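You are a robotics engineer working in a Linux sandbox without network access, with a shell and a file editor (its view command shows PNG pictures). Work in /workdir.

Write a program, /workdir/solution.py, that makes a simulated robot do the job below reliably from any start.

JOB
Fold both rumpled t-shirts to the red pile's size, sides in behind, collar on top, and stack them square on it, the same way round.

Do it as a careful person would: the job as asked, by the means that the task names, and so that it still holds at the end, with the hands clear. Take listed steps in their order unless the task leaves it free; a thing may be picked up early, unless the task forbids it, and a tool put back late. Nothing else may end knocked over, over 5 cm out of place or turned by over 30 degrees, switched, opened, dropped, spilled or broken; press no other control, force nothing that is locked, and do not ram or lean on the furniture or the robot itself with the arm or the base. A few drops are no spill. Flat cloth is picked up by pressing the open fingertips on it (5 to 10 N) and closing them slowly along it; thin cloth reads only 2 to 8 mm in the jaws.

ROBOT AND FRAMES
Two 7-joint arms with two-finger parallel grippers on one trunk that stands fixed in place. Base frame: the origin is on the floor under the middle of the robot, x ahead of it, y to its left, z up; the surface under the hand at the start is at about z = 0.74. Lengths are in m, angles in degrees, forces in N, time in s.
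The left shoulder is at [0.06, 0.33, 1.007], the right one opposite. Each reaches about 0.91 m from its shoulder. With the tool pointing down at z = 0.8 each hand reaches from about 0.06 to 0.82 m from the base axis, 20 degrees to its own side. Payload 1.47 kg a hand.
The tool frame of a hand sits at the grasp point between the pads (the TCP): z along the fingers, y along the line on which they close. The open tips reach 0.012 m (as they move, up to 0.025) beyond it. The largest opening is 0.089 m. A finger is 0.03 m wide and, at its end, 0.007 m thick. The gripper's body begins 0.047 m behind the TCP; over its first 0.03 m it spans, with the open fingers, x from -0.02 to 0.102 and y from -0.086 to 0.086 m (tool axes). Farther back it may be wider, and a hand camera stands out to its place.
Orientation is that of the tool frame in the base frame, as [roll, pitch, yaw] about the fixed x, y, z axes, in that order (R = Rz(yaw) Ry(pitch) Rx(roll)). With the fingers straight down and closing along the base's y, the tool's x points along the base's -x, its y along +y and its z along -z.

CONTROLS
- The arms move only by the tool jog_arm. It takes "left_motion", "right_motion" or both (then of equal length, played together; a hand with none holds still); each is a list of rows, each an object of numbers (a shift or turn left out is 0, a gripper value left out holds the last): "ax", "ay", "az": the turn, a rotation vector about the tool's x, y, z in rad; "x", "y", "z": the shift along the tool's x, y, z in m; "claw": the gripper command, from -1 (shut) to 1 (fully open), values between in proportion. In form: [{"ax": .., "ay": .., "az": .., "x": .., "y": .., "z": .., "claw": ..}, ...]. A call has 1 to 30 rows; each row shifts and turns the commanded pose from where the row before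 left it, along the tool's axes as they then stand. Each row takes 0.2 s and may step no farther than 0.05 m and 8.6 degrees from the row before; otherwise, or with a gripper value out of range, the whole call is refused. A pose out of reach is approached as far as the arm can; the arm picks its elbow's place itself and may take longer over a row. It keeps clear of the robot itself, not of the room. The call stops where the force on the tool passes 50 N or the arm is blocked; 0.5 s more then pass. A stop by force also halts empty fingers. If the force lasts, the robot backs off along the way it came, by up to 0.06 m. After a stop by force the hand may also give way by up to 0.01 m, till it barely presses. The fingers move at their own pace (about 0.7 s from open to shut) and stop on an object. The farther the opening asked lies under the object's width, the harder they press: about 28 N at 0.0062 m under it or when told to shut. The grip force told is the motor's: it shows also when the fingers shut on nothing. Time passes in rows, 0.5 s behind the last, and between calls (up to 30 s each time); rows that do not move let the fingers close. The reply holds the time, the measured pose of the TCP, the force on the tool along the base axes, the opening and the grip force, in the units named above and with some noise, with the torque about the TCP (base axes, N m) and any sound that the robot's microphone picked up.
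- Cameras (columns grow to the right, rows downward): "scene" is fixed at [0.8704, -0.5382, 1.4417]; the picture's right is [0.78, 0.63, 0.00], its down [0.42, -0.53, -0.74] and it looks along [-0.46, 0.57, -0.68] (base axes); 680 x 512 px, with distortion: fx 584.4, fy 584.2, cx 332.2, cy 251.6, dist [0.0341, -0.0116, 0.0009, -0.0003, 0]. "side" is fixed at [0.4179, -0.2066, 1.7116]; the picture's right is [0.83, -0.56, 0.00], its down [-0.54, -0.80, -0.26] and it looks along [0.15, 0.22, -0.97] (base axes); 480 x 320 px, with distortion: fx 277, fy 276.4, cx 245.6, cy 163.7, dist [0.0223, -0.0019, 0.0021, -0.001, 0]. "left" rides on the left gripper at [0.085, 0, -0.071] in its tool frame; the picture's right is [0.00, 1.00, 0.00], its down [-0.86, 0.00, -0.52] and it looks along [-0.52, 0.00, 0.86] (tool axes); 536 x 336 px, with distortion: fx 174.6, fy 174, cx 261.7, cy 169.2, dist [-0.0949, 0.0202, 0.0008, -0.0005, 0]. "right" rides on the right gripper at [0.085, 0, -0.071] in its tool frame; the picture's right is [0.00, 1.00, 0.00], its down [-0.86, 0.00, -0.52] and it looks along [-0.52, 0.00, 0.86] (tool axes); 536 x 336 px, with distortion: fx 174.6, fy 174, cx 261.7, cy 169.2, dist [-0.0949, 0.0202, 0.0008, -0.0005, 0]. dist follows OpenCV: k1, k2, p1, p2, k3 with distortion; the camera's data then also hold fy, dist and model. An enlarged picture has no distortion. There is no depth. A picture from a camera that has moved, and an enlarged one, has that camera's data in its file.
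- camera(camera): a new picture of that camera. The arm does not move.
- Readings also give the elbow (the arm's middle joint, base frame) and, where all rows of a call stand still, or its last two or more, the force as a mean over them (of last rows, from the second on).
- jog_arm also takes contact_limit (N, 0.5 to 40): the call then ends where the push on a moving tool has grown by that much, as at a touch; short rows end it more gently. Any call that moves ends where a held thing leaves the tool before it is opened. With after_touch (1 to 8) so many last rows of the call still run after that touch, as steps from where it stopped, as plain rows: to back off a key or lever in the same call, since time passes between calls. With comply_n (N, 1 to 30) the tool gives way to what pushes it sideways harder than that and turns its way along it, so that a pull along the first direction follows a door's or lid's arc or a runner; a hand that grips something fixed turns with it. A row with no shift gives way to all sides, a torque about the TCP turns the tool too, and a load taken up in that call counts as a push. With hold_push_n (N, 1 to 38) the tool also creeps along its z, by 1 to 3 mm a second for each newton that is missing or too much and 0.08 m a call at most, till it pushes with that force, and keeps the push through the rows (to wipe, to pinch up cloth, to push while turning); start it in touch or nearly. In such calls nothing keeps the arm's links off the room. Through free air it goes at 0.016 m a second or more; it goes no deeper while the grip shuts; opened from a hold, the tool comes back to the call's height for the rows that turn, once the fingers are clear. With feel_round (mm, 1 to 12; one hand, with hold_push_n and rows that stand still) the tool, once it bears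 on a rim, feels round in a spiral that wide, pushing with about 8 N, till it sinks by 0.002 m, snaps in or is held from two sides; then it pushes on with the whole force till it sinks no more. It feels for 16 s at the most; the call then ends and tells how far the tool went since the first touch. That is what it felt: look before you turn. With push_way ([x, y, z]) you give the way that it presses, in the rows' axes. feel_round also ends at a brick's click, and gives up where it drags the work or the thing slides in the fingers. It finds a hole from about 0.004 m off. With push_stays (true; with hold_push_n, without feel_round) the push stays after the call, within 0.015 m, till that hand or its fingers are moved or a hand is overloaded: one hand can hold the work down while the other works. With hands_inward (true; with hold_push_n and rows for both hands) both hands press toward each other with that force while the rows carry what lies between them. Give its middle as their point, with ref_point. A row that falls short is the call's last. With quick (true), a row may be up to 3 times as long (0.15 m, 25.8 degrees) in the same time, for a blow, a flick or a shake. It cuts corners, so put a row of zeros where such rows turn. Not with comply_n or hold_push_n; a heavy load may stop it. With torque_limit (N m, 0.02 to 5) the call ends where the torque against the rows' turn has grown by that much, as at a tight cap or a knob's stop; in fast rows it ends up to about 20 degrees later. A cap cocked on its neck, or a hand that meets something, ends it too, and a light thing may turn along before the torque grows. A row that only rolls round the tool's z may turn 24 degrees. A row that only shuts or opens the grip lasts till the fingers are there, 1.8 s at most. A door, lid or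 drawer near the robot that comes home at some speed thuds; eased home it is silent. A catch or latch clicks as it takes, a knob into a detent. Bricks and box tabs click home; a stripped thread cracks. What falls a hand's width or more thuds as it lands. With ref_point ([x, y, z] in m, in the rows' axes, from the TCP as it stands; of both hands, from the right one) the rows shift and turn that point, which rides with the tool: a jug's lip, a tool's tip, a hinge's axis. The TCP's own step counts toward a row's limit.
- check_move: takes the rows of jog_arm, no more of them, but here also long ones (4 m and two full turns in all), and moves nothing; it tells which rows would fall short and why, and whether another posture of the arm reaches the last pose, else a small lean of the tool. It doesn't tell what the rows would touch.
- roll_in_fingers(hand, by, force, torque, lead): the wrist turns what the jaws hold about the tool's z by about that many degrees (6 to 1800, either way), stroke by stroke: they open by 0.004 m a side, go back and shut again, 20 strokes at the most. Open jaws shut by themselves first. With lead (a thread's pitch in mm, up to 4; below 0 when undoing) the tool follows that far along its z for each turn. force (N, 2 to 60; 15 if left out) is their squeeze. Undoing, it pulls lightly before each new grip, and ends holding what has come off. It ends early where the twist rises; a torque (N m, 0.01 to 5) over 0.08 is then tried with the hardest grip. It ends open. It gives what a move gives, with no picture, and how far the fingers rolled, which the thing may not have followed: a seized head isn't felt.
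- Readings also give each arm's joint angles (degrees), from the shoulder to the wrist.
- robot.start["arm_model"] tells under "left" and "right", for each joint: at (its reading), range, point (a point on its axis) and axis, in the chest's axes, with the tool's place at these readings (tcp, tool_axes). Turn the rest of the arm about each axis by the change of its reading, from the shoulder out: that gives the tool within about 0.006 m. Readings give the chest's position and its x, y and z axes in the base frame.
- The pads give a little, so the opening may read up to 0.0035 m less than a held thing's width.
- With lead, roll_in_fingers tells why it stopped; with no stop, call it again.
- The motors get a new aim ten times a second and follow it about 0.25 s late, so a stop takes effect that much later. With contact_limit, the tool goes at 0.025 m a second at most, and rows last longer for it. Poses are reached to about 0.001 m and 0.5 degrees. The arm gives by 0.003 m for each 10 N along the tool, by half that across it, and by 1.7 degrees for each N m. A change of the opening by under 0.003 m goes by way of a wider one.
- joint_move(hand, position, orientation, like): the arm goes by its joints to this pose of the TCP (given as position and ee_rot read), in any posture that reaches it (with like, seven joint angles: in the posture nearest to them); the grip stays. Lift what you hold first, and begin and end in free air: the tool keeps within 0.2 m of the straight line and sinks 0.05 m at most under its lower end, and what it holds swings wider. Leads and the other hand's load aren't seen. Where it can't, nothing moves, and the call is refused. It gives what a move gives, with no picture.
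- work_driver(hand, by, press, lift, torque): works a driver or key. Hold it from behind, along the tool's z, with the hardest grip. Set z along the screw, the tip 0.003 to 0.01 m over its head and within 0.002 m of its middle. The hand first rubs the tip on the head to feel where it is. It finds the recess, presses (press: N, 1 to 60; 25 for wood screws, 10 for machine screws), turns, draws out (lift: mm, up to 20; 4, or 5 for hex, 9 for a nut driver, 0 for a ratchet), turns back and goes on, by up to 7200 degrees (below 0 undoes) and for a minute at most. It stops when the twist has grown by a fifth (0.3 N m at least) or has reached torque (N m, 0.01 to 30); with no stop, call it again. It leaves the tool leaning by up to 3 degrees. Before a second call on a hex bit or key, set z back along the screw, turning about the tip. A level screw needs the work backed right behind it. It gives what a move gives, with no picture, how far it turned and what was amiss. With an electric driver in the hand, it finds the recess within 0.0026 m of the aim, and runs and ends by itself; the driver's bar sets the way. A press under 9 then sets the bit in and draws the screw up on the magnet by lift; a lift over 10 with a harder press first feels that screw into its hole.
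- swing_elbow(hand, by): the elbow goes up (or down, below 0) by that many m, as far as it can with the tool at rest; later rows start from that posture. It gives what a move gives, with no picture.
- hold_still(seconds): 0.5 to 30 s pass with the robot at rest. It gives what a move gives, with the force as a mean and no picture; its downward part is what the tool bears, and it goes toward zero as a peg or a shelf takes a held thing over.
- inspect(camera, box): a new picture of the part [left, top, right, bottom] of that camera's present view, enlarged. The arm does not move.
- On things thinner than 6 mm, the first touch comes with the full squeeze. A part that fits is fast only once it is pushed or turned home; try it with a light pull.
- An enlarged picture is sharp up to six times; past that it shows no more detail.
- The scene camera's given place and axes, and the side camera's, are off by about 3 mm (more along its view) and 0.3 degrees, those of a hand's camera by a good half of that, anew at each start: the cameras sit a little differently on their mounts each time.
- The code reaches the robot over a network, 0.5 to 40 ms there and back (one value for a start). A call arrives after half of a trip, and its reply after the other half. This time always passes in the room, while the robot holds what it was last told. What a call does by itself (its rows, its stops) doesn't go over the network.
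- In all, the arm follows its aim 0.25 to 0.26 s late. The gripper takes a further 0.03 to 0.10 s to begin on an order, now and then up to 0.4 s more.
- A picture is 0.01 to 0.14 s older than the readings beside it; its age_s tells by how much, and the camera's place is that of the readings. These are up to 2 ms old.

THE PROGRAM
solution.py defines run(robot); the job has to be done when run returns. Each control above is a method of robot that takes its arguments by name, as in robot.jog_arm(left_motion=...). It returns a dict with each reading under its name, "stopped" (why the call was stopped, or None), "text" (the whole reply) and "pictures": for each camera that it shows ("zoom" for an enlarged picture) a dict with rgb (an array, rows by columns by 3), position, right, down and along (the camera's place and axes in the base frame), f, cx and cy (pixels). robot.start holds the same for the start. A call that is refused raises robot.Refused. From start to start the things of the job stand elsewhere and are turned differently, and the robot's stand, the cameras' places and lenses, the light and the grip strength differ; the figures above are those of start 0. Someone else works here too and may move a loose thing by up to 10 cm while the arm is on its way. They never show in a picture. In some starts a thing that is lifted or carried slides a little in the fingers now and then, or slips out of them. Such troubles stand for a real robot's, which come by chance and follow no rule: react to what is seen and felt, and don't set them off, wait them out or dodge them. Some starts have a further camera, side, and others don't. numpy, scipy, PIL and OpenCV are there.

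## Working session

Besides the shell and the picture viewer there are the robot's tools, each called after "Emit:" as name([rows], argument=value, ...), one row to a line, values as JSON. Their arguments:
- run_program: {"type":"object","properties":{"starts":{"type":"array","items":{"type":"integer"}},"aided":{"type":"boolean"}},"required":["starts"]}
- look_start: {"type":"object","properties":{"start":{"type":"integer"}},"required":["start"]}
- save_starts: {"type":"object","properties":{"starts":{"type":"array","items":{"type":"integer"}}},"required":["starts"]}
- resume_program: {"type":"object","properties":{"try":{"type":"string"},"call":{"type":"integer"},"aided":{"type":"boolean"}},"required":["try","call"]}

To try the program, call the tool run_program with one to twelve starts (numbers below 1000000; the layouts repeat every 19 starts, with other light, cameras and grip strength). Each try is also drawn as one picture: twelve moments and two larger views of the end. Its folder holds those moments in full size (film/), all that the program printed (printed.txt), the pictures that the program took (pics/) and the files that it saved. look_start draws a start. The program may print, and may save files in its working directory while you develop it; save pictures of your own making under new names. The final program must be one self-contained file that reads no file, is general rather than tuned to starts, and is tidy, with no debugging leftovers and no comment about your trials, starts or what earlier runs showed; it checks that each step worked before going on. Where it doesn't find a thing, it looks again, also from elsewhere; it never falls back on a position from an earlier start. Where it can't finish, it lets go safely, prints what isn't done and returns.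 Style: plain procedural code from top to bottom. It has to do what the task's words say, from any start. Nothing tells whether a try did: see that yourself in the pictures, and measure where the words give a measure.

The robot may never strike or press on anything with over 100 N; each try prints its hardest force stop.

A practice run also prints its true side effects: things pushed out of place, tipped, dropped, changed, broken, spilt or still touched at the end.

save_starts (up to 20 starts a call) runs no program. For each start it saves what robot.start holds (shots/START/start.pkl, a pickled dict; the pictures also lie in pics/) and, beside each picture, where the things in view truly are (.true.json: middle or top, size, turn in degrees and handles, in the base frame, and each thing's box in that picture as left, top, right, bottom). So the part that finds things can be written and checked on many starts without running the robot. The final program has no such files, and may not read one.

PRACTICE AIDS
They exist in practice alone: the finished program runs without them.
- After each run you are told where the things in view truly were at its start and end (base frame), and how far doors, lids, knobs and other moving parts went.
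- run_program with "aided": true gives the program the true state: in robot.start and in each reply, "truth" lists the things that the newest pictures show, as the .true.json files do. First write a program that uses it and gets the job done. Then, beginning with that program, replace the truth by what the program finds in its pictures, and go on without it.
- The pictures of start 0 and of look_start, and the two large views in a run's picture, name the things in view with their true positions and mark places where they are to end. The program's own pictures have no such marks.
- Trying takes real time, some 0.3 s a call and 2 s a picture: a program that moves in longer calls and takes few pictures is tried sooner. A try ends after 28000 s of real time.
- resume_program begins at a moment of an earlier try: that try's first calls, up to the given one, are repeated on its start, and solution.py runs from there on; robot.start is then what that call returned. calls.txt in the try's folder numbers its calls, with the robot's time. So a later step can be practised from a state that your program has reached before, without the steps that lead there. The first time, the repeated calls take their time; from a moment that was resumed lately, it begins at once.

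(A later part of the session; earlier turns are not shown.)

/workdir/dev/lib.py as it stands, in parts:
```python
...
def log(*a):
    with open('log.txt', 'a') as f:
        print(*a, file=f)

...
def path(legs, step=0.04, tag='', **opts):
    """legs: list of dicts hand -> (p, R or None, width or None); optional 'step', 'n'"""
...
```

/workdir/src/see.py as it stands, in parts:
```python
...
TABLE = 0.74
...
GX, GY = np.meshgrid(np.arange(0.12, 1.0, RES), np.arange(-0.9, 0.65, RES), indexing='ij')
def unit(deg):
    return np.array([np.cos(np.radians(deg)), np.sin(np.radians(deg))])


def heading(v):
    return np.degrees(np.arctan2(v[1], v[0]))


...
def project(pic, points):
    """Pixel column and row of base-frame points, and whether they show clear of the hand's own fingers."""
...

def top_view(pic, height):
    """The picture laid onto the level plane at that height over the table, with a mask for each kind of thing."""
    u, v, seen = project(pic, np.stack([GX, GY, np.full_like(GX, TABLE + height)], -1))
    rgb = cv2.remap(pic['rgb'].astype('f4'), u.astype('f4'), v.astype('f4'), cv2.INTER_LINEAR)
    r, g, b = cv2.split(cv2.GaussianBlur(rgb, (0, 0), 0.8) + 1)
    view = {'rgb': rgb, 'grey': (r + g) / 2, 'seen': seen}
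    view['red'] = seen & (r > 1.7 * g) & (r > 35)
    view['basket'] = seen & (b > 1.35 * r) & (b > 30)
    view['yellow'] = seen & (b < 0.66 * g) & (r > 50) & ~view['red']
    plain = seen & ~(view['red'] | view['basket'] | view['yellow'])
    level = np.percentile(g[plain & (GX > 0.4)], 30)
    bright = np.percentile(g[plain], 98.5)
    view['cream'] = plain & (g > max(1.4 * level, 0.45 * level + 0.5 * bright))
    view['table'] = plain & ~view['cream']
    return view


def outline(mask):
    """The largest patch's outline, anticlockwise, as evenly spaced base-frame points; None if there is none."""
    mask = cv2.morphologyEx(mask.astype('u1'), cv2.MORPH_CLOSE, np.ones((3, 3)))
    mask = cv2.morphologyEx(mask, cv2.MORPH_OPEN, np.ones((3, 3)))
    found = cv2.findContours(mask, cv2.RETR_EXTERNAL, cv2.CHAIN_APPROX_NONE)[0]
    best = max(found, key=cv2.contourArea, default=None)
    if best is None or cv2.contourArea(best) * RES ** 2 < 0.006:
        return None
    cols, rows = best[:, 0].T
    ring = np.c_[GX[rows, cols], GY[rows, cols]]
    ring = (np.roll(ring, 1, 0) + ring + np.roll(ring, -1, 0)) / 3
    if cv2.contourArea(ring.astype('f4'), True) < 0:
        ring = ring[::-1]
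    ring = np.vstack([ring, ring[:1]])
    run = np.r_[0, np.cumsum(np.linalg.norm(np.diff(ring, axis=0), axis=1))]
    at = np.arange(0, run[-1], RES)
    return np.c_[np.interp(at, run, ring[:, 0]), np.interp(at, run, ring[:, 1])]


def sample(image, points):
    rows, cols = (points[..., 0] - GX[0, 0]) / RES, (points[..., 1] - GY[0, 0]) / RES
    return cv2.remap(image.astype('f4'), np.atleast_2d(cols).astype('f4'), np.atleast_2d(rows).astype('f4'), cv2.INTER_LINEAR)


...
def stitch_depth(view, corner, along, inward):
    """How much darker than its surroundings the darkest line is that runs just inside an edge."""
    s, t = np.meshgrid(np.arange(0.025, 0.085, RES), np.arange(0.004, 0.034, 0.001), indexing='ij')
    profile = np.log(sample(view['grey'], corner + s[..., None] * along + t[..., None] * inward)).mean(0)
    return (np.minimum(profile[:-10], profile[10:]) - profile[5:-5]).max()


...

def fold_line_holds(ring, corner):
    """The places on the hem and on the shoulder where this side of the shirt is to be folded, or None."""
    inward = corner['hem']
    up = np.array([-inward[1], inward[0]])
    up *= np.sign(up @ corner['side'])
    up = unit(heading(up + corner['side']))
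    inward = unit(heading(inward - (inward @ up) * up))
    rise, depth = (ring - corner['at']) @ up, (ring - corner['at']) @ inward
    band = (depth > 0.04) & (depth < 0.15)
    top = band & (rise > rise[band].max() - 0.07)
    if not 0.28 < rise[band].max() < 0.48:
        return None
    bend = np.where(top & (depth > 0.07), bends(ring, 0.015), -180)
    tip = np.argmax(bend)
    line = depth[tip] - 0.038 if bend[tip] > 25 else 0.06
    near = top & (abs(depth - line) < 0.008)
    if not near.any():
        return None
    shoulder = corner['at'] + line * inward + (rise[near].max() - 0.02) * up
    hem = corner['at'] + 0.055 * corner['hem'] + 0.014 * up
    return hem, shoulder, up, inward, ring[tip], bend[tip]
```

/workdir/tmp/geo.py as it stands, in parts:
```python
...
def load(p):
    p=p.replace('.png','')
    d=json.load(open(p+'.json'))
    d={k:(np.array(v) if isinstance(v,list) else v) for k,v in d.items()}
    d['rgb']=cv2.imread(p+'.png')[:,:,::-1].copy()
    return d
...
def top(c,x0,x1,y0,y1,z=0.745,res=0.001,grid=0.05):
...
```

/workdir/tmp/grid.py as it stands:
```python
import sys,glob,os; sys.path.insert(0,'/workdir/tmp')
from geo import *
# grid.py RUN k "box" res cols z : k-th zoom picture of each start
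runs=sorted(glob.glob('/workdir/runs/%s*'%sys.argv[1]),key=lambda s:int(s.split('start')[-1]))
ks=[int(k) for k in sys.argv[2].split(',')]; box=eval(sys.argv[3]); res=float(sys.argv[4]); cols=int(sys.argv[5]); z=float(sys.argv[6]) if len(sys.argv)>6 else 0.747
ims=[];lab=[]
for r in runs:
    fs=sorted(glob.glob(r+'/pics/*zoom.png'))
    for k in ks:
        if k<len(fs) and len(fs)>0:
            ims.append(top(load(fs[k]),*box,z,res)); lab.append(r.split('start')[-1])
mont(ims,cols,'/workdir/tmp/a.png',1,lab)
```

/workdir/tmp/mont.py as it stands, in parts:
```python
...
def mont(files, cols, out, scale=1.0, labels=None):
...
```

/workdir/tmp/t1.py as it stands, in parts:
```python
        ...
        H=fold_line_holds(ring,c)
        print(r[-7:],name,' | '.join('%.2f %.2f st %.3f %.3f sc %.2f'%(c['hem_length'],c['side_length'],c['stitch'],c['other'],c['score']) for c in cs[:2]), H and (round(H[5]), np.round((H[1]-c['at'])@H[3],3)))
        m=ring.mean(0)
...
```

View /workdir/start0/pics/000_scene.png

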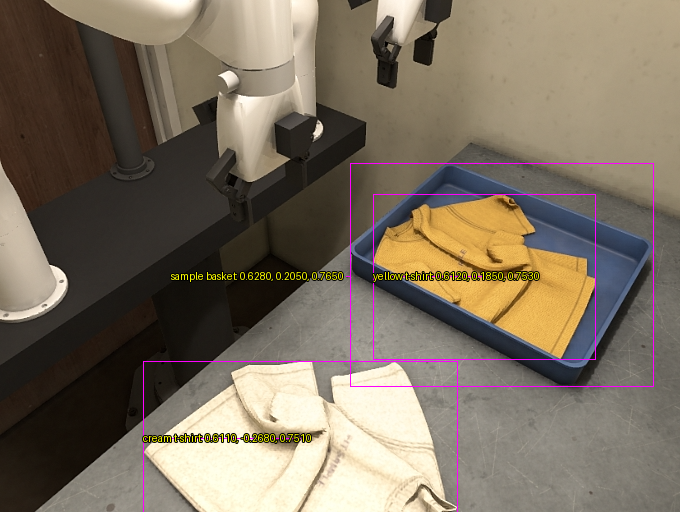

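```bash
cd /workdir; ls runs/011_start0 runs/011_start0/pics runs/014_start156 runs/014_start156/pics; cat runs/011_start0/printed.txt | head -40; cat tmp/mont.py; cat tmp/kin.py
```

```text
runs/011_start0:
calls.txt
film
film.png
log.txt
pics
printed.txt
solution.py

runs/011_start0/pics:
000_left.json
000_left.png
000_right.json
000_right.png
000_scene.json
000_scene.png
000_side.json
000_side.png
004_right.json
004_right.png
005_left.json
005_left.png
006_zoom.json
006_zoom.png
007_zoom.json
007_zoom.png
009_right.json
009_right.png
010_zoom.json
010_zoom.png

runs/014_start156:
calls.txt
film
film.png
log.txt
pics
printed.txt
solution.py

runs/014_start156/pics:
000_left.json
000_left.png
000_right.json
000_right.png
000_scene.json
000_scene.png
000_side.json
000_side.png
017_zoom.json
017_zoom.png
028_zoom.json
028_zoom.png
043_zoom.json
043_zoom.png
051_scene.json
051_scene.png
052_side.json
052_side.png
057_zoom.json
057_zoom.png
pile [ 0.614 -0.575] 0.212 0.179 1.818
import sys, cv2, numpy as np
def mont(files, cols, out, scale=1.0, labels=None):
    ims=[cv2.imread(f) if isinstance(f,str) else f for f in files]
    ims=[i if i is not None else np.zeros((10,10,3),np.uint8) for i in ims]
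    ims=[cv2.resize(i,None,fx=scale,fy=scale,interpolation=cv2.INTER_AREA if scale<1 else cv2.INTER_CUBIC) for i in ims]
    h=max(i.shape[0] for i in ims); w=max(i.shape[1] for i in ims)
    rows=(len(ims)+cols-1)//cols
    M=np.zeros((rows*h,cols*w,3),np.uint8)
    for k,i in enumerate(ims):
        r,c=divmod(k,cols); M[r*h:r*h+i.shape[0],c*w:c*w+i.shape[1]]=i
        if labels: cv2.putText(M,str(labels[k]),(c*w+5,r*h+20),cv2.FONT_HERSHEY_SIMPLEX,0.6,(0,255,0),2)
    cv2.imwrite(out,M)
import numpy as np, pickle
from scipy.spatial.transform import Rotation as Rot
from scipy.optimize import least_squares
S=pickle.load(open('/workdir/shots/4/start.pkl','rb'))
CH=np.array(S['chest position'])
def rotm(a,t):
    K=np.array([[0,-a[2],a[1]],[a[2],0,-a[0]],[-a[1],a[0],0]]); return np.eye(3)+np.sin(t)*K+(1-np.cos(t))*K@K
def fk(h,q,pts=False):
    m=S['arm_model'][h]; R=np.eye(3); t=np.zeros(3); P=[];A=[]
    for i in range(7):
        a=np.array(m['axis'][i]); a=a/np.linalg.norm(a); p=np.array(m['point'][i])
        P.append(R@p+t+CH); A.append(R@a)
        Ri=rotm(a,np.radians(q[i]-m['at'][i])); t=t+R@(p-Ri@p); R=R@Ri
    out=R@np.array(m['tcp'])+t+CH, R@np.array(m['tool_axes']).T
    return out+(np.array(P),np.array(A)) if pts else out
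def ik(h,p,R,q0):
    m=S['arm_model'][h]; lo,hi=np.array(m['range']).T; q=np.array(q0,float)
    for it in range(100):
        a,B,P,A=fk(h,q,True)
        e=np.r_[p-a,0.3*Rot.from_matrix(R@B.T).as_rotvec()]
        if np.linalg.norm(e)<3e-4: break
        J=np.vstack([np.cross(A,a-P).T,0.3*A.T])
        dq=J.T@np.linalg.solve(J@J.T+1e-3*np.eye(6),e)
        q=np.clip(q+np.degrees(dq)*min(1,0.3/np.abs(dq).max()),lo,hi)
    return q,np.linalg.norm(e)
if __name__=='__main__':
    for h in ['left','right']:
        a,B,P,A=fk(h,np.zeros(7),True); print(h,a.round(3),B.round(2)); print(P.round(3)); print(A.round(2))
    for z in [0.76,1.0,1.2]:
      for lean in [0,15,30,45,60]:
        r=0.5; q=[0,0,0,90,0,90,0]
        while True:
            R=(Rot.from_euler('z',180,degrees=True)*Rot.from_euler('y',180+lean,degrees=True)).as_matrix()
            q,e=ik('right',np.array([0.06+r,-0.33,z]),R,q)
            if e>2e-3: break
            r+=0.01; ql=q
        print(z,lean,R[:,2].round(2),round(r-0.01,2),ql.round())
```

```bash
cd /workdir; python3 - <<'E'
import sys,glob; sys.path.insert(0,'tmp')
from geo import *
ims=[top(load(f),0.3,0.85,-0.55,0.1,0.747,0.0013) for f in sorted(glob.glob('runs/014_start156/pics/*zoom.png'))]
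f=sorted(glob.glob('runs/011_start4/pics/*zoom.png'))
ims.append(top(load(f[0]),0.3,0.85,-0.55,0.1,0.747,0.0013))
ims.append(top(load(f[1]),0.3,0.85,-0.05,0.6,0.75,0.0013))
mont(ims,3,'tmp/a.png')
E
```

```text
(no output)
```

View /workdir/tmp/a.png

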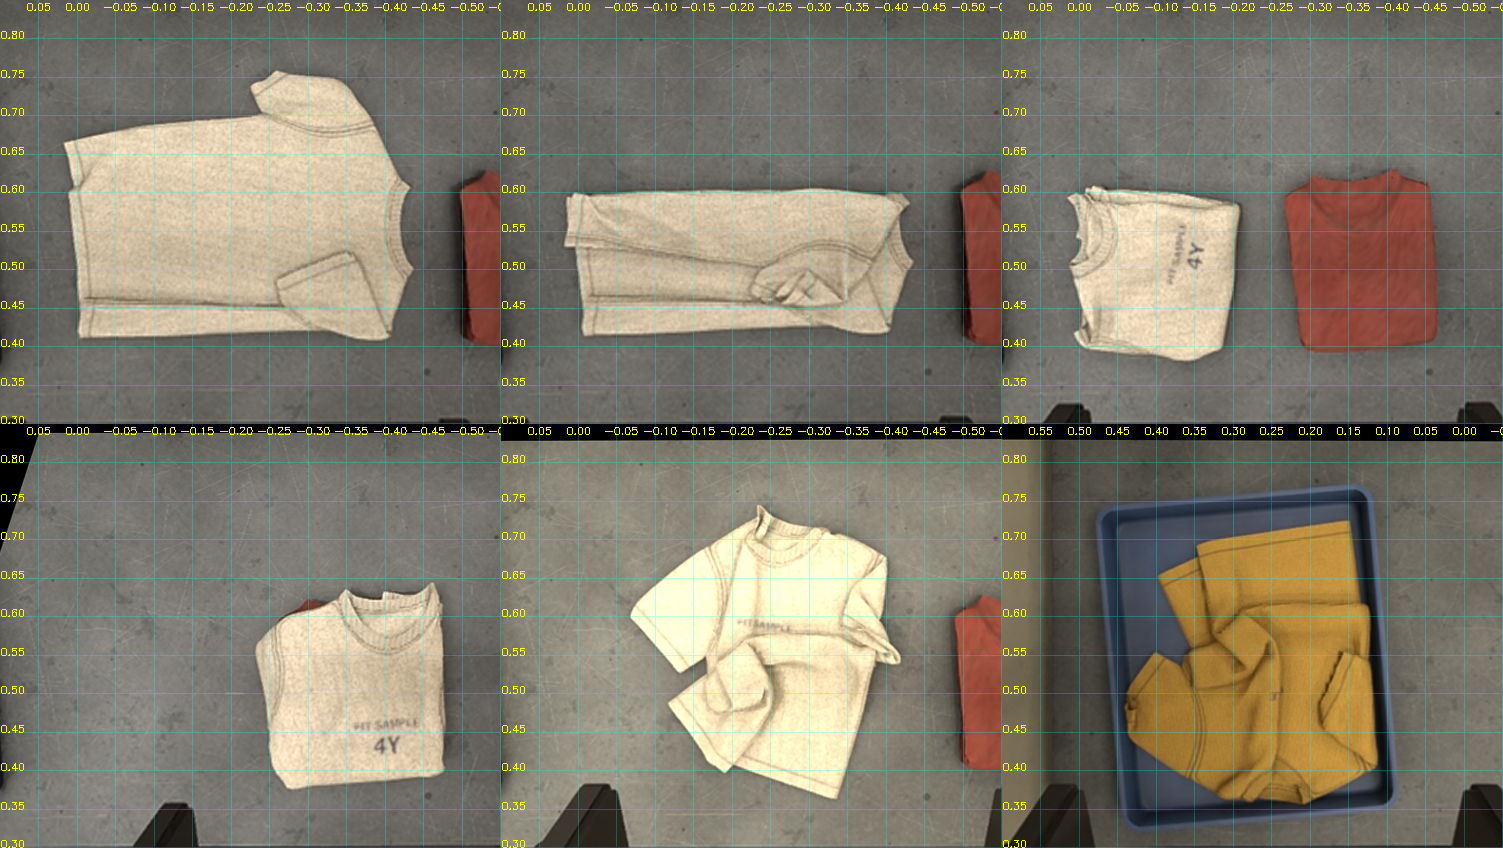

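```bash
cd /workdir; python3 - <<'E'
import sys,glob; sys.path.insert(0,'tmp')
from geo import *
rs=sorted(glob.glob('/workdir/runs/01[12]_*'),key=lambda s:int(s.split('start')[-1]))
ims=[cv2.imread(r+'/pics/004_right.png') for r in rs[:20]]
mont(ims,4,'tmp/a.png',0.72,[r.split('start')[-1] for r in rs])
E
```

```text
(no output)
```

View /workdir/tmp/a.png

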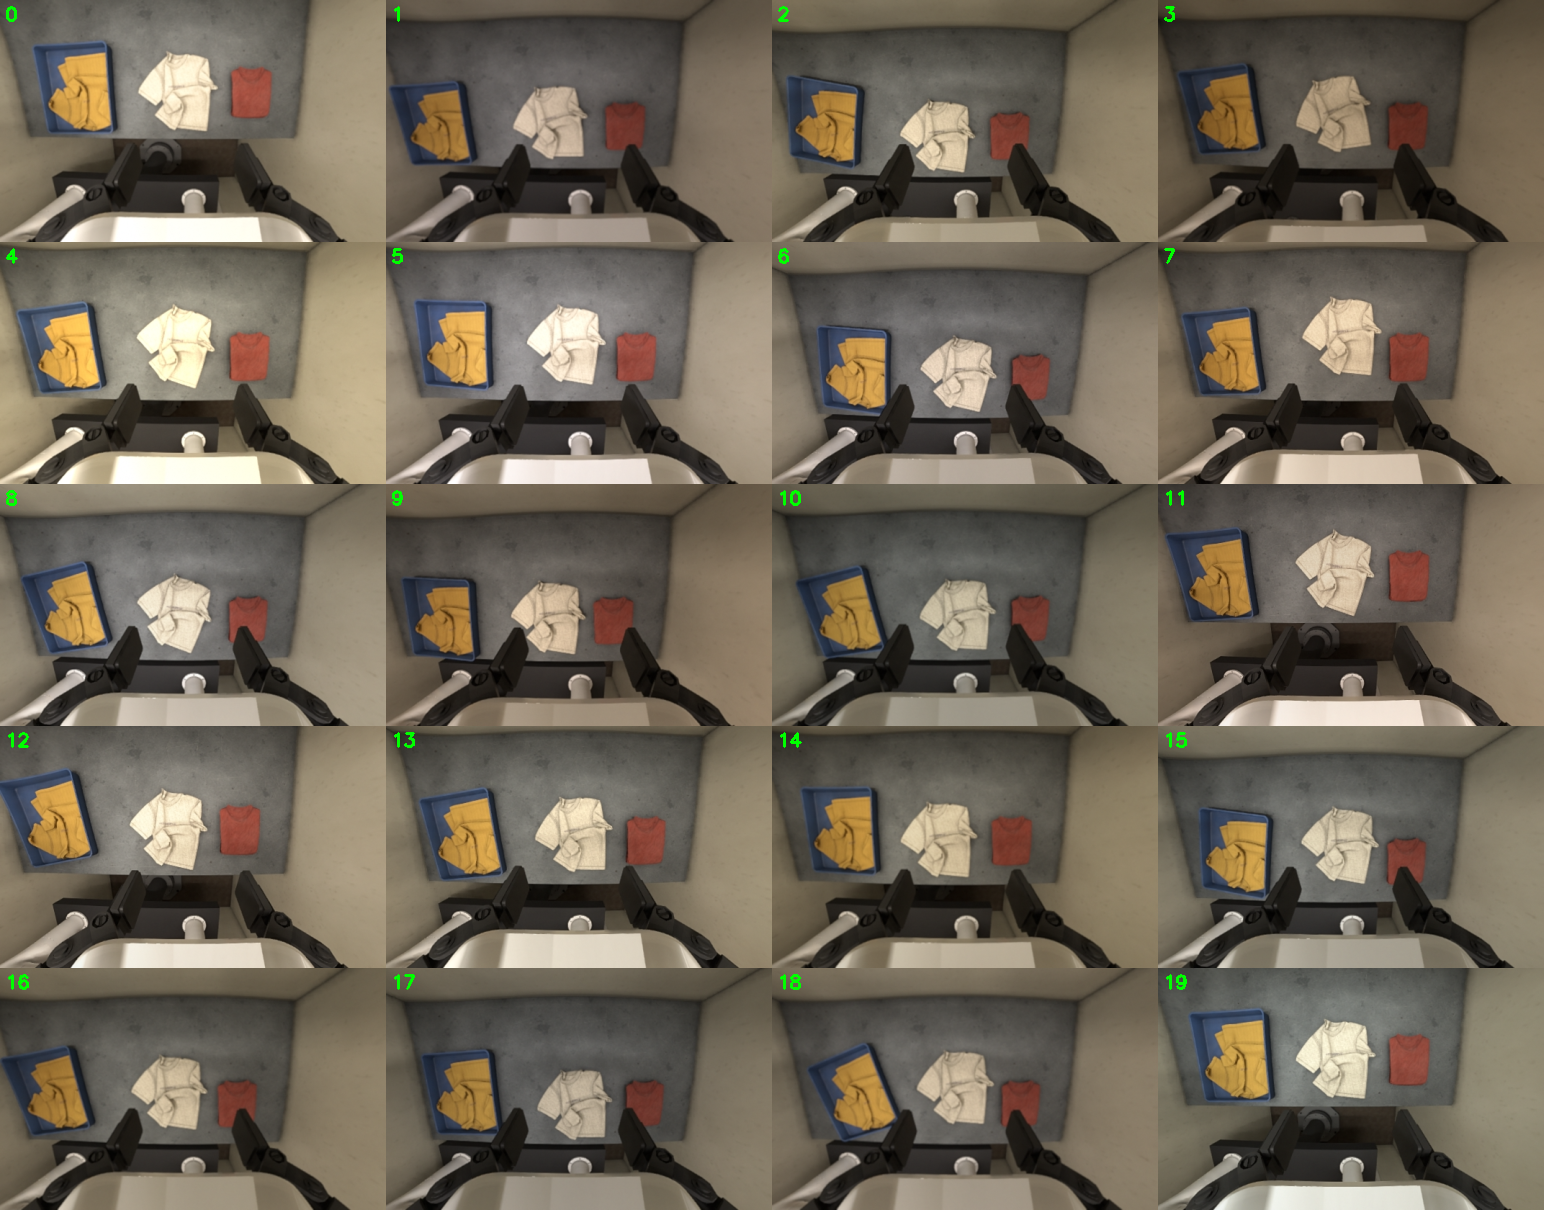

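```bash
cd /workdir; cat > tmp/t2.py <<'E'
import sys,glob; sys.path.insert(0,'/workdir/tmp'); sys.path.insert(0,'/workdir/src')
from geo import load, mont
import numpy as np, cv2
rs=sorted(glob.glob('/workdir/runs/01[12]_*'),key=lambda s:int(s.split('start')[-1]))
ims=[]
for r in [rs[0],rs[1],rs[4],rs[10]]:
    fs=sorted(glob.glob(r+'/pics/*zoom.png'))
    for k in (0,1):
        p=load(fs[k]); print(p['rgb'].shape, p['f'])
        R,G,B=cv2.split(cv2.GaussianBlur(p['rgb'].astype('f4'),(0,0),0.8)+4)
        s=np.log(R)+2.5*np.log(R/B); s-=np.percentile(s,15)
        c=np.log(B/G); c=c-cv2.medianBlur(((c+1.5)*100).clip(0,255).astype('u1'),31)/100+1.5
        ims+= [p['rgb'][:,:,::-1], cv2.applyColorMap((s*(150 if k==0 else 25)+30).clip(0,255).astype('u1'),cv2.COLORMAP_JET), cv2.applyColorMap((c*600+60).clip(0,255).astype('u1'),cv2.COLORMAP_JET)]
mont(ims,6,'/workdir/tmp/a.png',0.55)
E
python3 tmp/t2.py
```

```text
(332, 536, 3) 311.8
(332, 536, 3) 314.7
(332, 536, 3) 338.2
(332, 536, 3) 341.1
(332, 536, 3) 329.7
(332, 536, 3) 331.2
(332, 536, 3) 340.2
(332, 536, 3) 343.4
```

View /workdir/tmp/a.png

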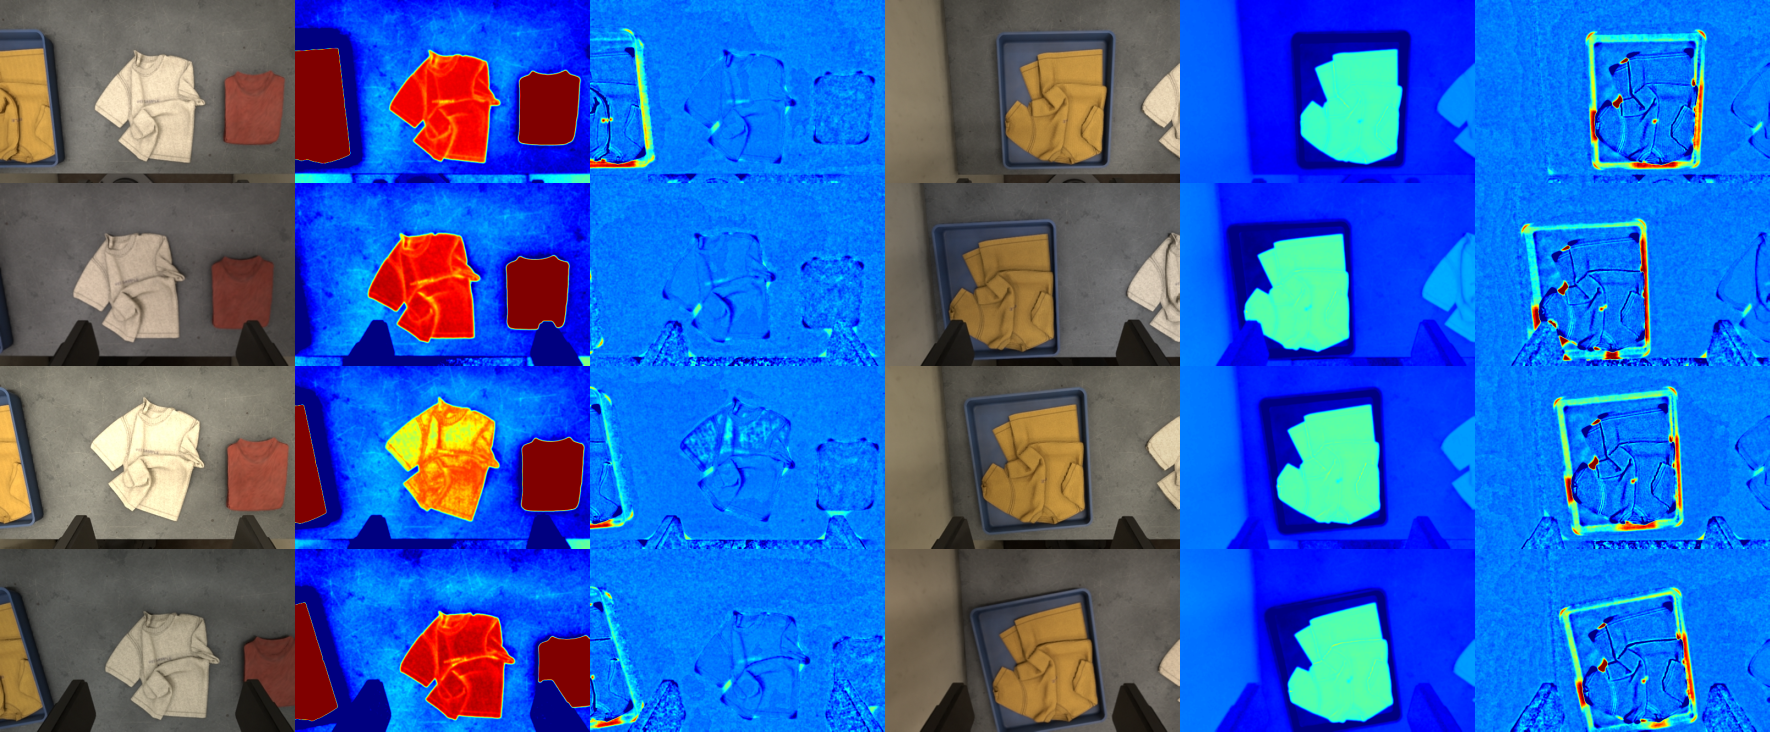

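```bash
cd /workdir; python3 - <<'E'
import re
s=open('src/see.py').read()
a=s.index('def top_view'); b=s.index('def outline')
s=s[:a]+'''def top_view(pic, height):
    """The picture laid onto the level plane at that height over the table, with a mask for each kind of thing."""
    u, v, seen = project(pic, np.stack([GX, GY, np.full_like(GX, TABLE + height)], -1))
    rgb = cv2.remap(pic['rgb'].astype('f4'), u.astype('f4'), v.astype('f4'), cv2.INTER_LINEAR)
    r, g, b = cv2.split(cv2.GaussianBlur(rgb, (0, 0), 0.8) + 4)
    view = {'rgb': rgb, 'seen': seen, 'light': np.log(r), 'warmth': np.log(r) + 2.5 * np.log(r / b)}
    view['red'] = seen & (r > 1.65 * g) & (r > 35)
    view['basket'] = seen & (b > 1.3 * r) & (b > 30)
    view['yellow'] = seen & (b < 0.62 * g) & (r > 55) & ~view['red']
    coloured = cv2.dilate((view['red'] | view['basket'] | view['yellow']).astype('u1'), np.ones((3, 3))) > 0
    plain = seen & ~coloured
    grey = plain & (GX > 0.4) & (abs(GY + 0.15) < 0.55)
    level = np.percentile(view['warmth'][grey], 35) if grey.any() else np.inf
    view['cream'] = plain & (view['warmth'] > level + 0.62) & (r > 60)
    return view


'''+s[b:]
s=s.replace("np.log(sample(view['grey'], corner + s[..., None] * along + t[..., None] * inward)).mean(0)","sample(view['light'], corner + s[..., None] * along + t[..., None] * inward).mean(0)")
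a=s.index('def fold_line_holds')
s=s[:a]+'''def fold_line_holds(ring, corner):
    """The places on the hem and on the shoulder where this side of the shirt is to be folded, or None."""
    side = corner['side']
    hand = np.sign(side[0] * corner['hem'][1] - side[1] * corner['hem'][0])
    up = unit(heading(side + unit(heading(corner['hem']) - hand * 90)))
    inward = unit(heading(up) + hand * 90)
    rise, depth = (ring - corner['at']) @ up, (ring - corner['at']) @ inward
    band = (depth > 0.0) & (depth < 0.16) & (rise > 0.28)
    if not band.any():
        return None
    tip = np.argmax(np.where(band, np.linalg.norm(ring - corner['at'] - 0.19 * inward, axis=1), 0))
    tip = np.argmax(np.where(band, ring @ unit(heading(up) - hand * 10), -9))
    way = int(np.sign(depth[tip - 10] - depth[(tip + 10) % len(ring)]))
    edge = ring[(tip + way * 27) % len(ring)]
    return corner['at'] + 0.055 * corner['hem'] + 0.014 * up, edge - 0.02 * up, up, inward, ring[tip]
'''
open('src/see.py','w').write(s)
s=open('tmp/t1.py').read()
s=s.replace("H and (round(H[5]), np.round((H[1]-c['at'])@H[3],3))","H and (round(heading(H[2])),np.round((H[4]-c['at'])@H[3],3),np.round((H[4]-c['at'])@H[2],3))")
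open('tmp/t1.py','w').write(s)
E
python3 tmp/t1.py
```

```text
_start0 cream 0.15 0.19 st 0.091 0.010 sc 0.45 | 0.10 0.10 st 0.084 0.008 sc 0.33 (-5, np.float64(0.066), np.float64(0.327))
_start1 cream 0.14 0.15 st 0.082 0.006 sc 0.45 | 0.10 0.08 st 0.079 0.007 sc 0.31 (2, np.float64(0.052), np.float64(0.325))
_start2 cream 0.14 0.19 st 0.105 0.010 sc 0.45 | 0.05 0.08 st 0.081 0.008 sc 0.21 (-8, np.float64(0.051), np.float64(0.327))
_start3 cream 0.14 0.19 st 0.104 0.006 sc 0.45 | 0.10 0.10 st 0.090 0.008 sc 0.34 (11, np.float64(0.075), np.float64(0.334))
_start4 cream 0.14 0.19 st 0.062 0.002 sc 0.45 | 0.10 0.07 st 0.061 0.001 sc 0.30 (-17, np.float64(0.062), np.float64(0.325))
_start5 cream 0.14 0.19 st 0.106 0.012 sc 0.45 | 0.10 0.09 st 0.089 0.006 sc 0.32 (-9, np.float64(0.063), np.float64(0.327))
_start6 cream 0.14 0.19 st 0.118 0.015 sc 0.45 | 0.17 0.04 st 0.038 -0.003 sc 0.35 (-14, np.float64(0.054), np.float64(0.325))
_start7 cream 0.14 0.19 st 0.123 0.010 sc 0.45 | 0.10 0.10 st 0.101 0.005 sc 0.33 (-4, np.float64(0.076), np.float64(0.327))
_start8 cream 0.14 0.19 st 0.100 0.011 sc 0.45 | 0.17 0.03 st 0.022 -0.020 sc 0.34 (-21, np.float64(0.061), np.float64(0.325))
_start9 cream 0.15 0.16 st 0.108 0.006 sc 0.45 | 0.07 0.08 st 0.089 0.006 sc 0.24 (-8, np.float64(0.065), np.float64(0.328))
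start10 cream 0.14 0.18 st 0.104 0.010 sc 0.45 | 0.16 0.04 st 0.030 -0.006 sc 0.35 (-3, np.float64(0.061), np.float64(0.325))
start11 cream 0.14 0.19 st 0.123 0.011 sc 0.45 | 0.10 0.11 st 0.108 0.005 sc 0.35 (-19, np.float64(0.067), np.float64(0.327))
start12 cream 0.14 0.19 st 0.118 0.011 sc 0.45 | 0.10 0.09 st 0.051 0.001 sc 0.32 (-12, np.float64(0.067), np.float64(0.326))
start13 cream 0.14 0.19 st 0.126 0.008 sc 0.45 | 0.10 0.10 st 0.106 0.009 sc 0.33 (1, np.float64(0.069), np.float64(0.327))
start14 cream 0.14 0.17 st 0.100 0.009 sc 0.45 | 0.10 0.11 st 0.082 0.008 sc 0.34 (-3, np.float64(0.069), np.float64(0.329))
start15 cream 0.14 0.19 st 0.115 0.010 sc 0.45 | 0.10 0.09 st 0.097 0.008 sc 0.32 (-10, np.float64(0.06), np.float64(0.326))
start16 cream 0.14 0.18 st 0.100 0.009 sc 0.45 | 0.10 0.08 st 0.089 0.007 sc 0.31 (-7, np.float64(0.06), np.float64(0.326))
start17 cream 0.14 0.18 st 0.106 0.007 sc 0.45 | 0.17 0.03 st 0.033 -0.013 sc 0.34 (0, np.float64(0.064), np.float64(0.324))
start18 cream 0.14 0.19 st 0.087 0.009 sc 0.45 | 0.10 0.09 st 0.085 0.007 sc 0.32 (-4, np.float64(0.061), np.float64(0.325))
start19 cream 0.15 0.19 st 0.121 0.014 sc 0.45 | 0.10 0.10 st 0.104 0.009 sc 0.34 (-5, np.float64(0.072), np.float64(0.329))
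start38 cream 0.14 0.19 st 0.094 0.009 sc 0.45 | 0.10 0.09 st 0.085 0.007 sc 0.32 (-5, np.float64(0.07), np.float64(0.328))
start57 cream 0.14 0.19 st 0.076 0.004 sc 0.45 | 0.10 0.07 st 0.067 0.003 sc 0.31 (-5, np.float64(0.065), np.float64(0.327))
_start0 yellow 0.19 0.10 st 0.113 0.010 sc 0.42 | 0.06 0.10 st 0.038 -0.017 sc 0.25 (-176, np.float64(0.104), np.float64(0.347))
_start1 yellow 0.20 0.11 st 0.101 0.009 sc 0.42 | 0.10 0.05 st -0.006 -0.029 sc 0.28 (-174, np.float64(0.113), np.float64(0.354))
_start2 yellow 0.20 0.11 st 0.128 0.010 sc 0.42 | 0.06 0.10 st 0.064 -0.015 sc 0.25 (172, np.float64(0.109), np.float64(0.352))
_start3 yellow 0.20 0.11 st 0.125 0.011 sc 0.42 | 0.06 0.10 st 0.040 -0.017 sc 0.26 (-172, np.float64(0.105), np.float64(0.351))
_start4 yellow 0.20 0.11 st 0.109 0.009 sc 0.42 | 0.06 0.10 st 0.046 -0.018 sc 0.26 (-172, np.float64(0.104), np.float64(0.351))
_start5 yellow 0.19 0.11 st 0.137 0.013 sc 0.42 | 0.06 0.10 st 0.053 -0.017 sc 0.26 (179, np.float64(0.108), np.float64(0.348))
_start6 yellow 0.19 0.11 st 0.122 0.011 sc 0.42 | 0.11 0.11 st 0.025 0.004 sc 0.36 (177, np.float64(0.107), np.float64(0.351))
_start7 yellow 0.20 0.11 st 0.102 0.012 sc 0.42 | 0.06 0.10 st 0.046 -0.013 sc 0.25 (-174, np.float64(0.105), np.float64(0.352))
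_start8 yellow 0.20 0.11 st 0.134 0.009 sc 0.42 | 0.06 0.10 st 0.056 -0.013 sc 0.26 (-167, np.float64(0.107), np.float64(0.351))
_start9 yellow 0.20 0.11 st 0.112 0.009 sc 0.42 | 0.06 0.10 st 0.032 -0.011 sc 0.25 (179, np.float64(0.113), np.float64(0.356))
start10 yellow 0.20 0.11 st 0.097 0.008 sc 0.42 | 0.06 0.10 st 0.030 -0.012 sc 0.25 (-167, np.float64(0.104), np.float64(0.353))
start11 yellow 0.20 0.10 st 0.132 0.013 sc 0.42 | 0.17 0.11 st 0.014 0.007 sc 0.40 (-174, np.float64(0.109), np.float64(0.35))
start12 yellow 0.20 0.11 st 0.131 0.009 sc 0.42 | 0.06 0.10 st 0.054 -0.011 sc 0.25 (-167, np.float64(0.101), np.float64(0.352))
start13 yellow 0.20 0.11 st 0.115 0.011 sc 0.42 | 0.06 0.10 st 0.060 -0.018 sc 0.26 (-171, np.float64(0.1), np.float64(0.353))
start14 yellow 0.20 0.11 st 0.134 0.012 sc 0.42 | 0.06 0.10 st 0.057 -0.017 sc 0.26 (-179, np.float64(0.107), np.float64(0.352))
start15 yellow 0.20 0.11 st 0.104 0.010 sc 0.42 | 0.06 0.10 st 0.046 -0.017 sc 0.26 (174, np.float64(0.104), np.float64(0.351))
start16 yellow 0.20 0.11 st 0.155 0.013 sc 0.42 | 0.06 0.10 st 0.064 -0.006 sc 0.25 (-168, np.float64(0.107), np.float64(0.353))
start17 yellow 0.20 0.11 st 0.130 0.015 sc 0.42 | 0.12 0.15 st 0.003 -0.003 sc 0.38 (-176, np.float64(0.108), np.float64(0.353))
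start18 yellow 0.19 0.11 st 0.096 0.008 sc 0.42 | 0.06 0.10 st 0.034 -0.013 sc 0.25 (-158, np.float64(0.106), np.float64(0.355))
start19 yellow 0.19 0.10 st 0.123 0.013 sc 0.42 | 0.06 0.10 st 0.059 -0.016 sc 0.26 (-177, np.float64(0.092), np.float64(0.346))
start38 yellow 0.20 0.10 st 0.147 0.014 sc 0.42 | 0.06 0.10 st 0.060 -0.017 sc 0.26 (-177, np.float64(0.105), np.float64(0.349))
start57 yellow 0.19 0.10 st 0.115 0.009 sc 0.42 | 0.06 0.10 st 0.049 -0.016 sc 0.26 (-176, np.float64(0.108), np.float64(0.349))
```

View /workdir/tmp/a.png

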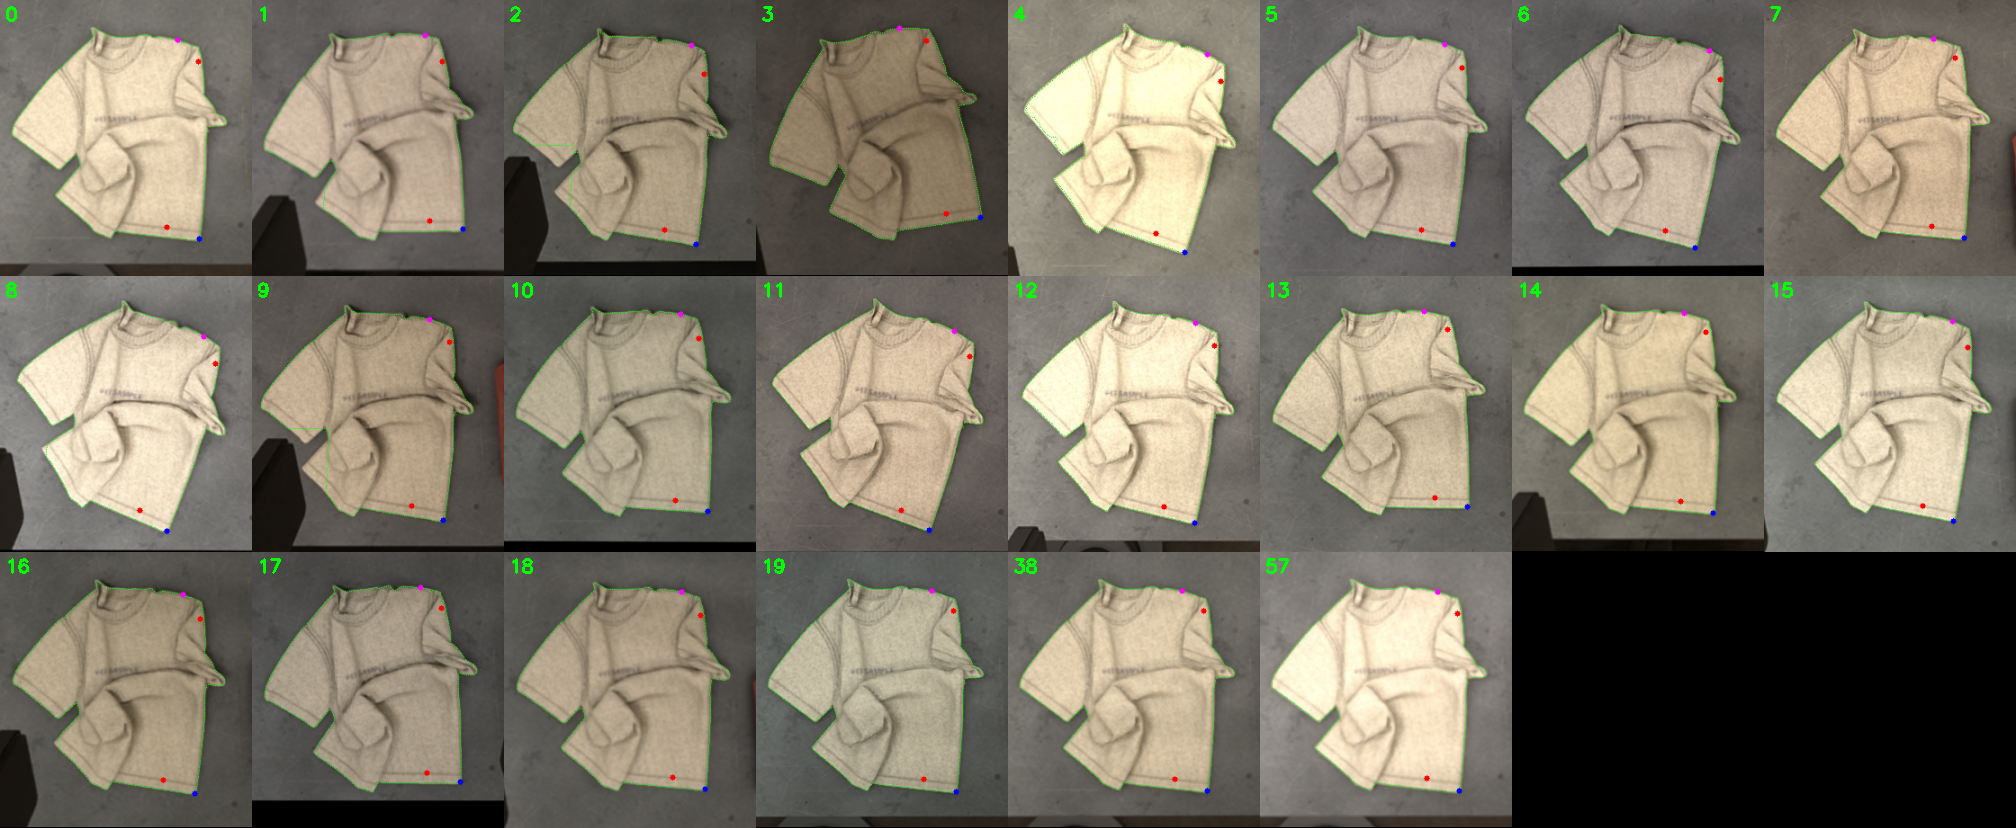

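View /workdir/tmp/b.png

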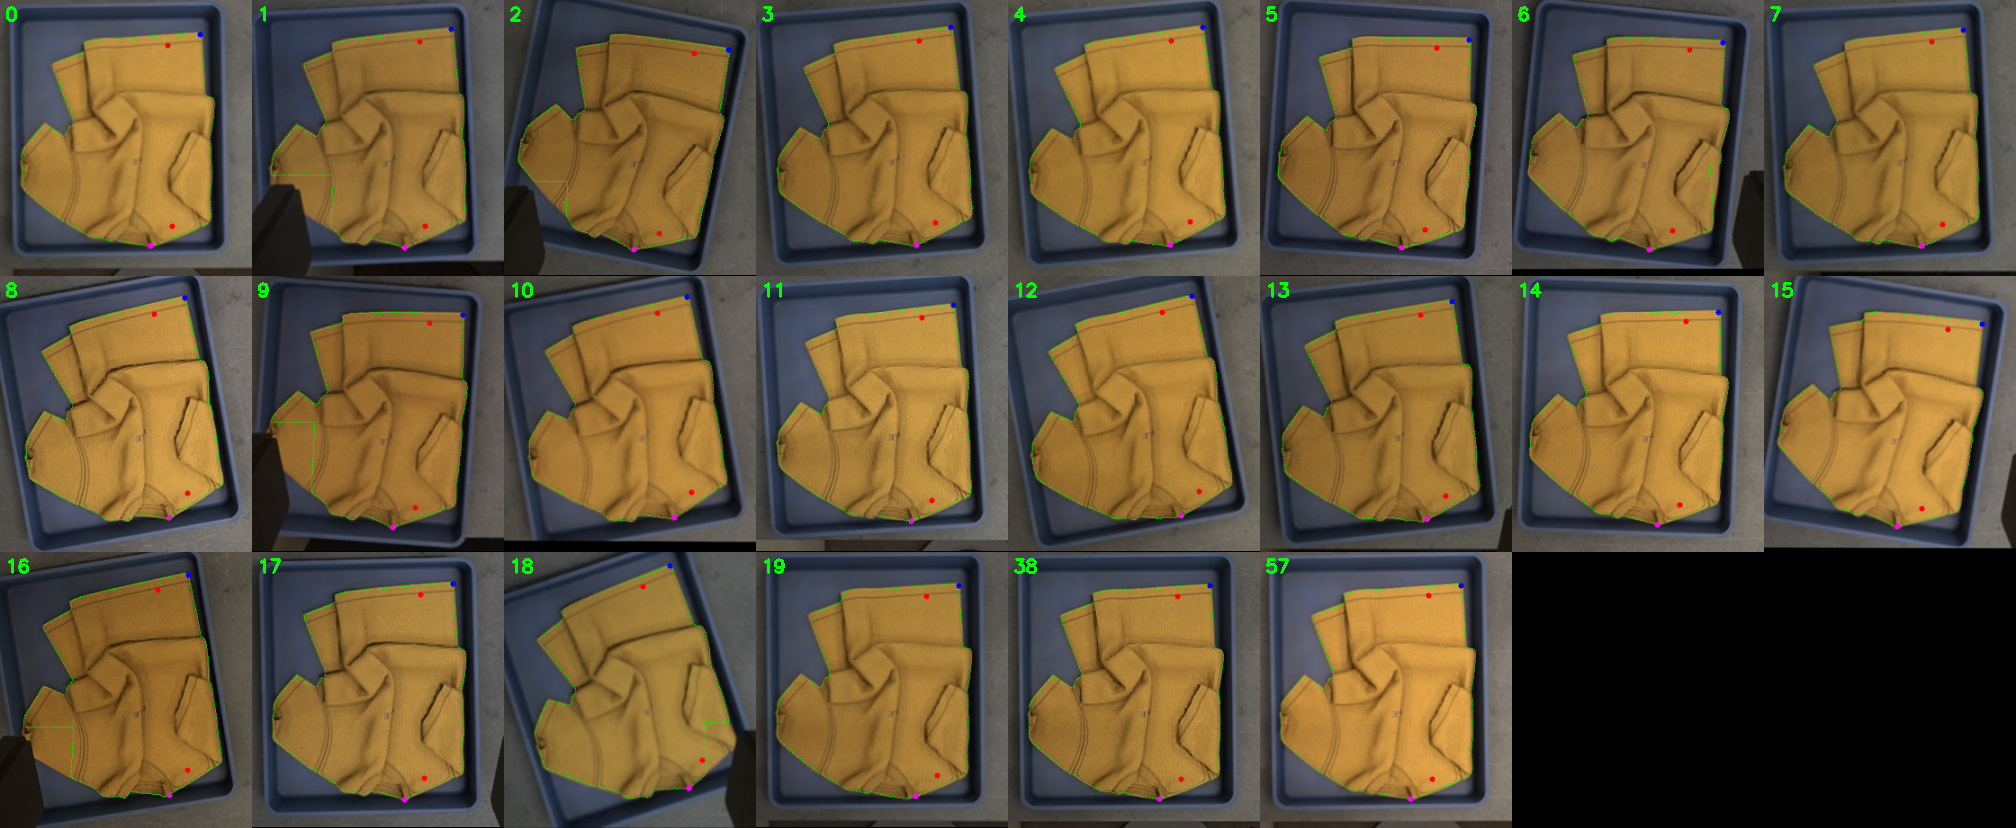

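```bash
cd /workdir; python3 tmp/grid.py 014 0,1 "(0.36,0.82,-0.48,0.06)" 0.0017 6; cp tmp/a.png tmp/b.png; python3 tmp/grid.py 014 2,3 "(0.33,0.70,-0.52,0.06)" 0.0018 6; grep -h variant runs/014_*/log.txt
```

```text
variant 6 [0.683, -0.193] 0.045 0 0.028 0.12 -55
variant 7 [0.674, -0.18] 0.045 1 0.028 0.12 -55
variant 8 [0.664, -0.166] 0.045 0 0.018 0.17 -35
variant 9 [0.683, -0.193] 0.055 1 0.018 0.17 -35
variant 10 [0.674, -0.18] 0.055 0 0.028 0.17 -55
variant 11 [0.664, -0.166] 0.055 1 0.028 0.17 -55
variant 1 [0.674, -0.18] 0.045 1 0.018 0.07 -35
variant 0 [0.683, -0.193] 0.045 0 0.018 0.07 -35
variant 2 [0.664, -0.166] 0.045 0 0.028 0.07 -55
variant 3 [0.683, -0.193] 0.055 1 0.028 0.07 -55
variant 4 [0.674, -0.18] 0.055 0 0.018 0.12 -35
variant 5 [0.664, -0.166] 0.055 1 0.018 0.12 -35
```

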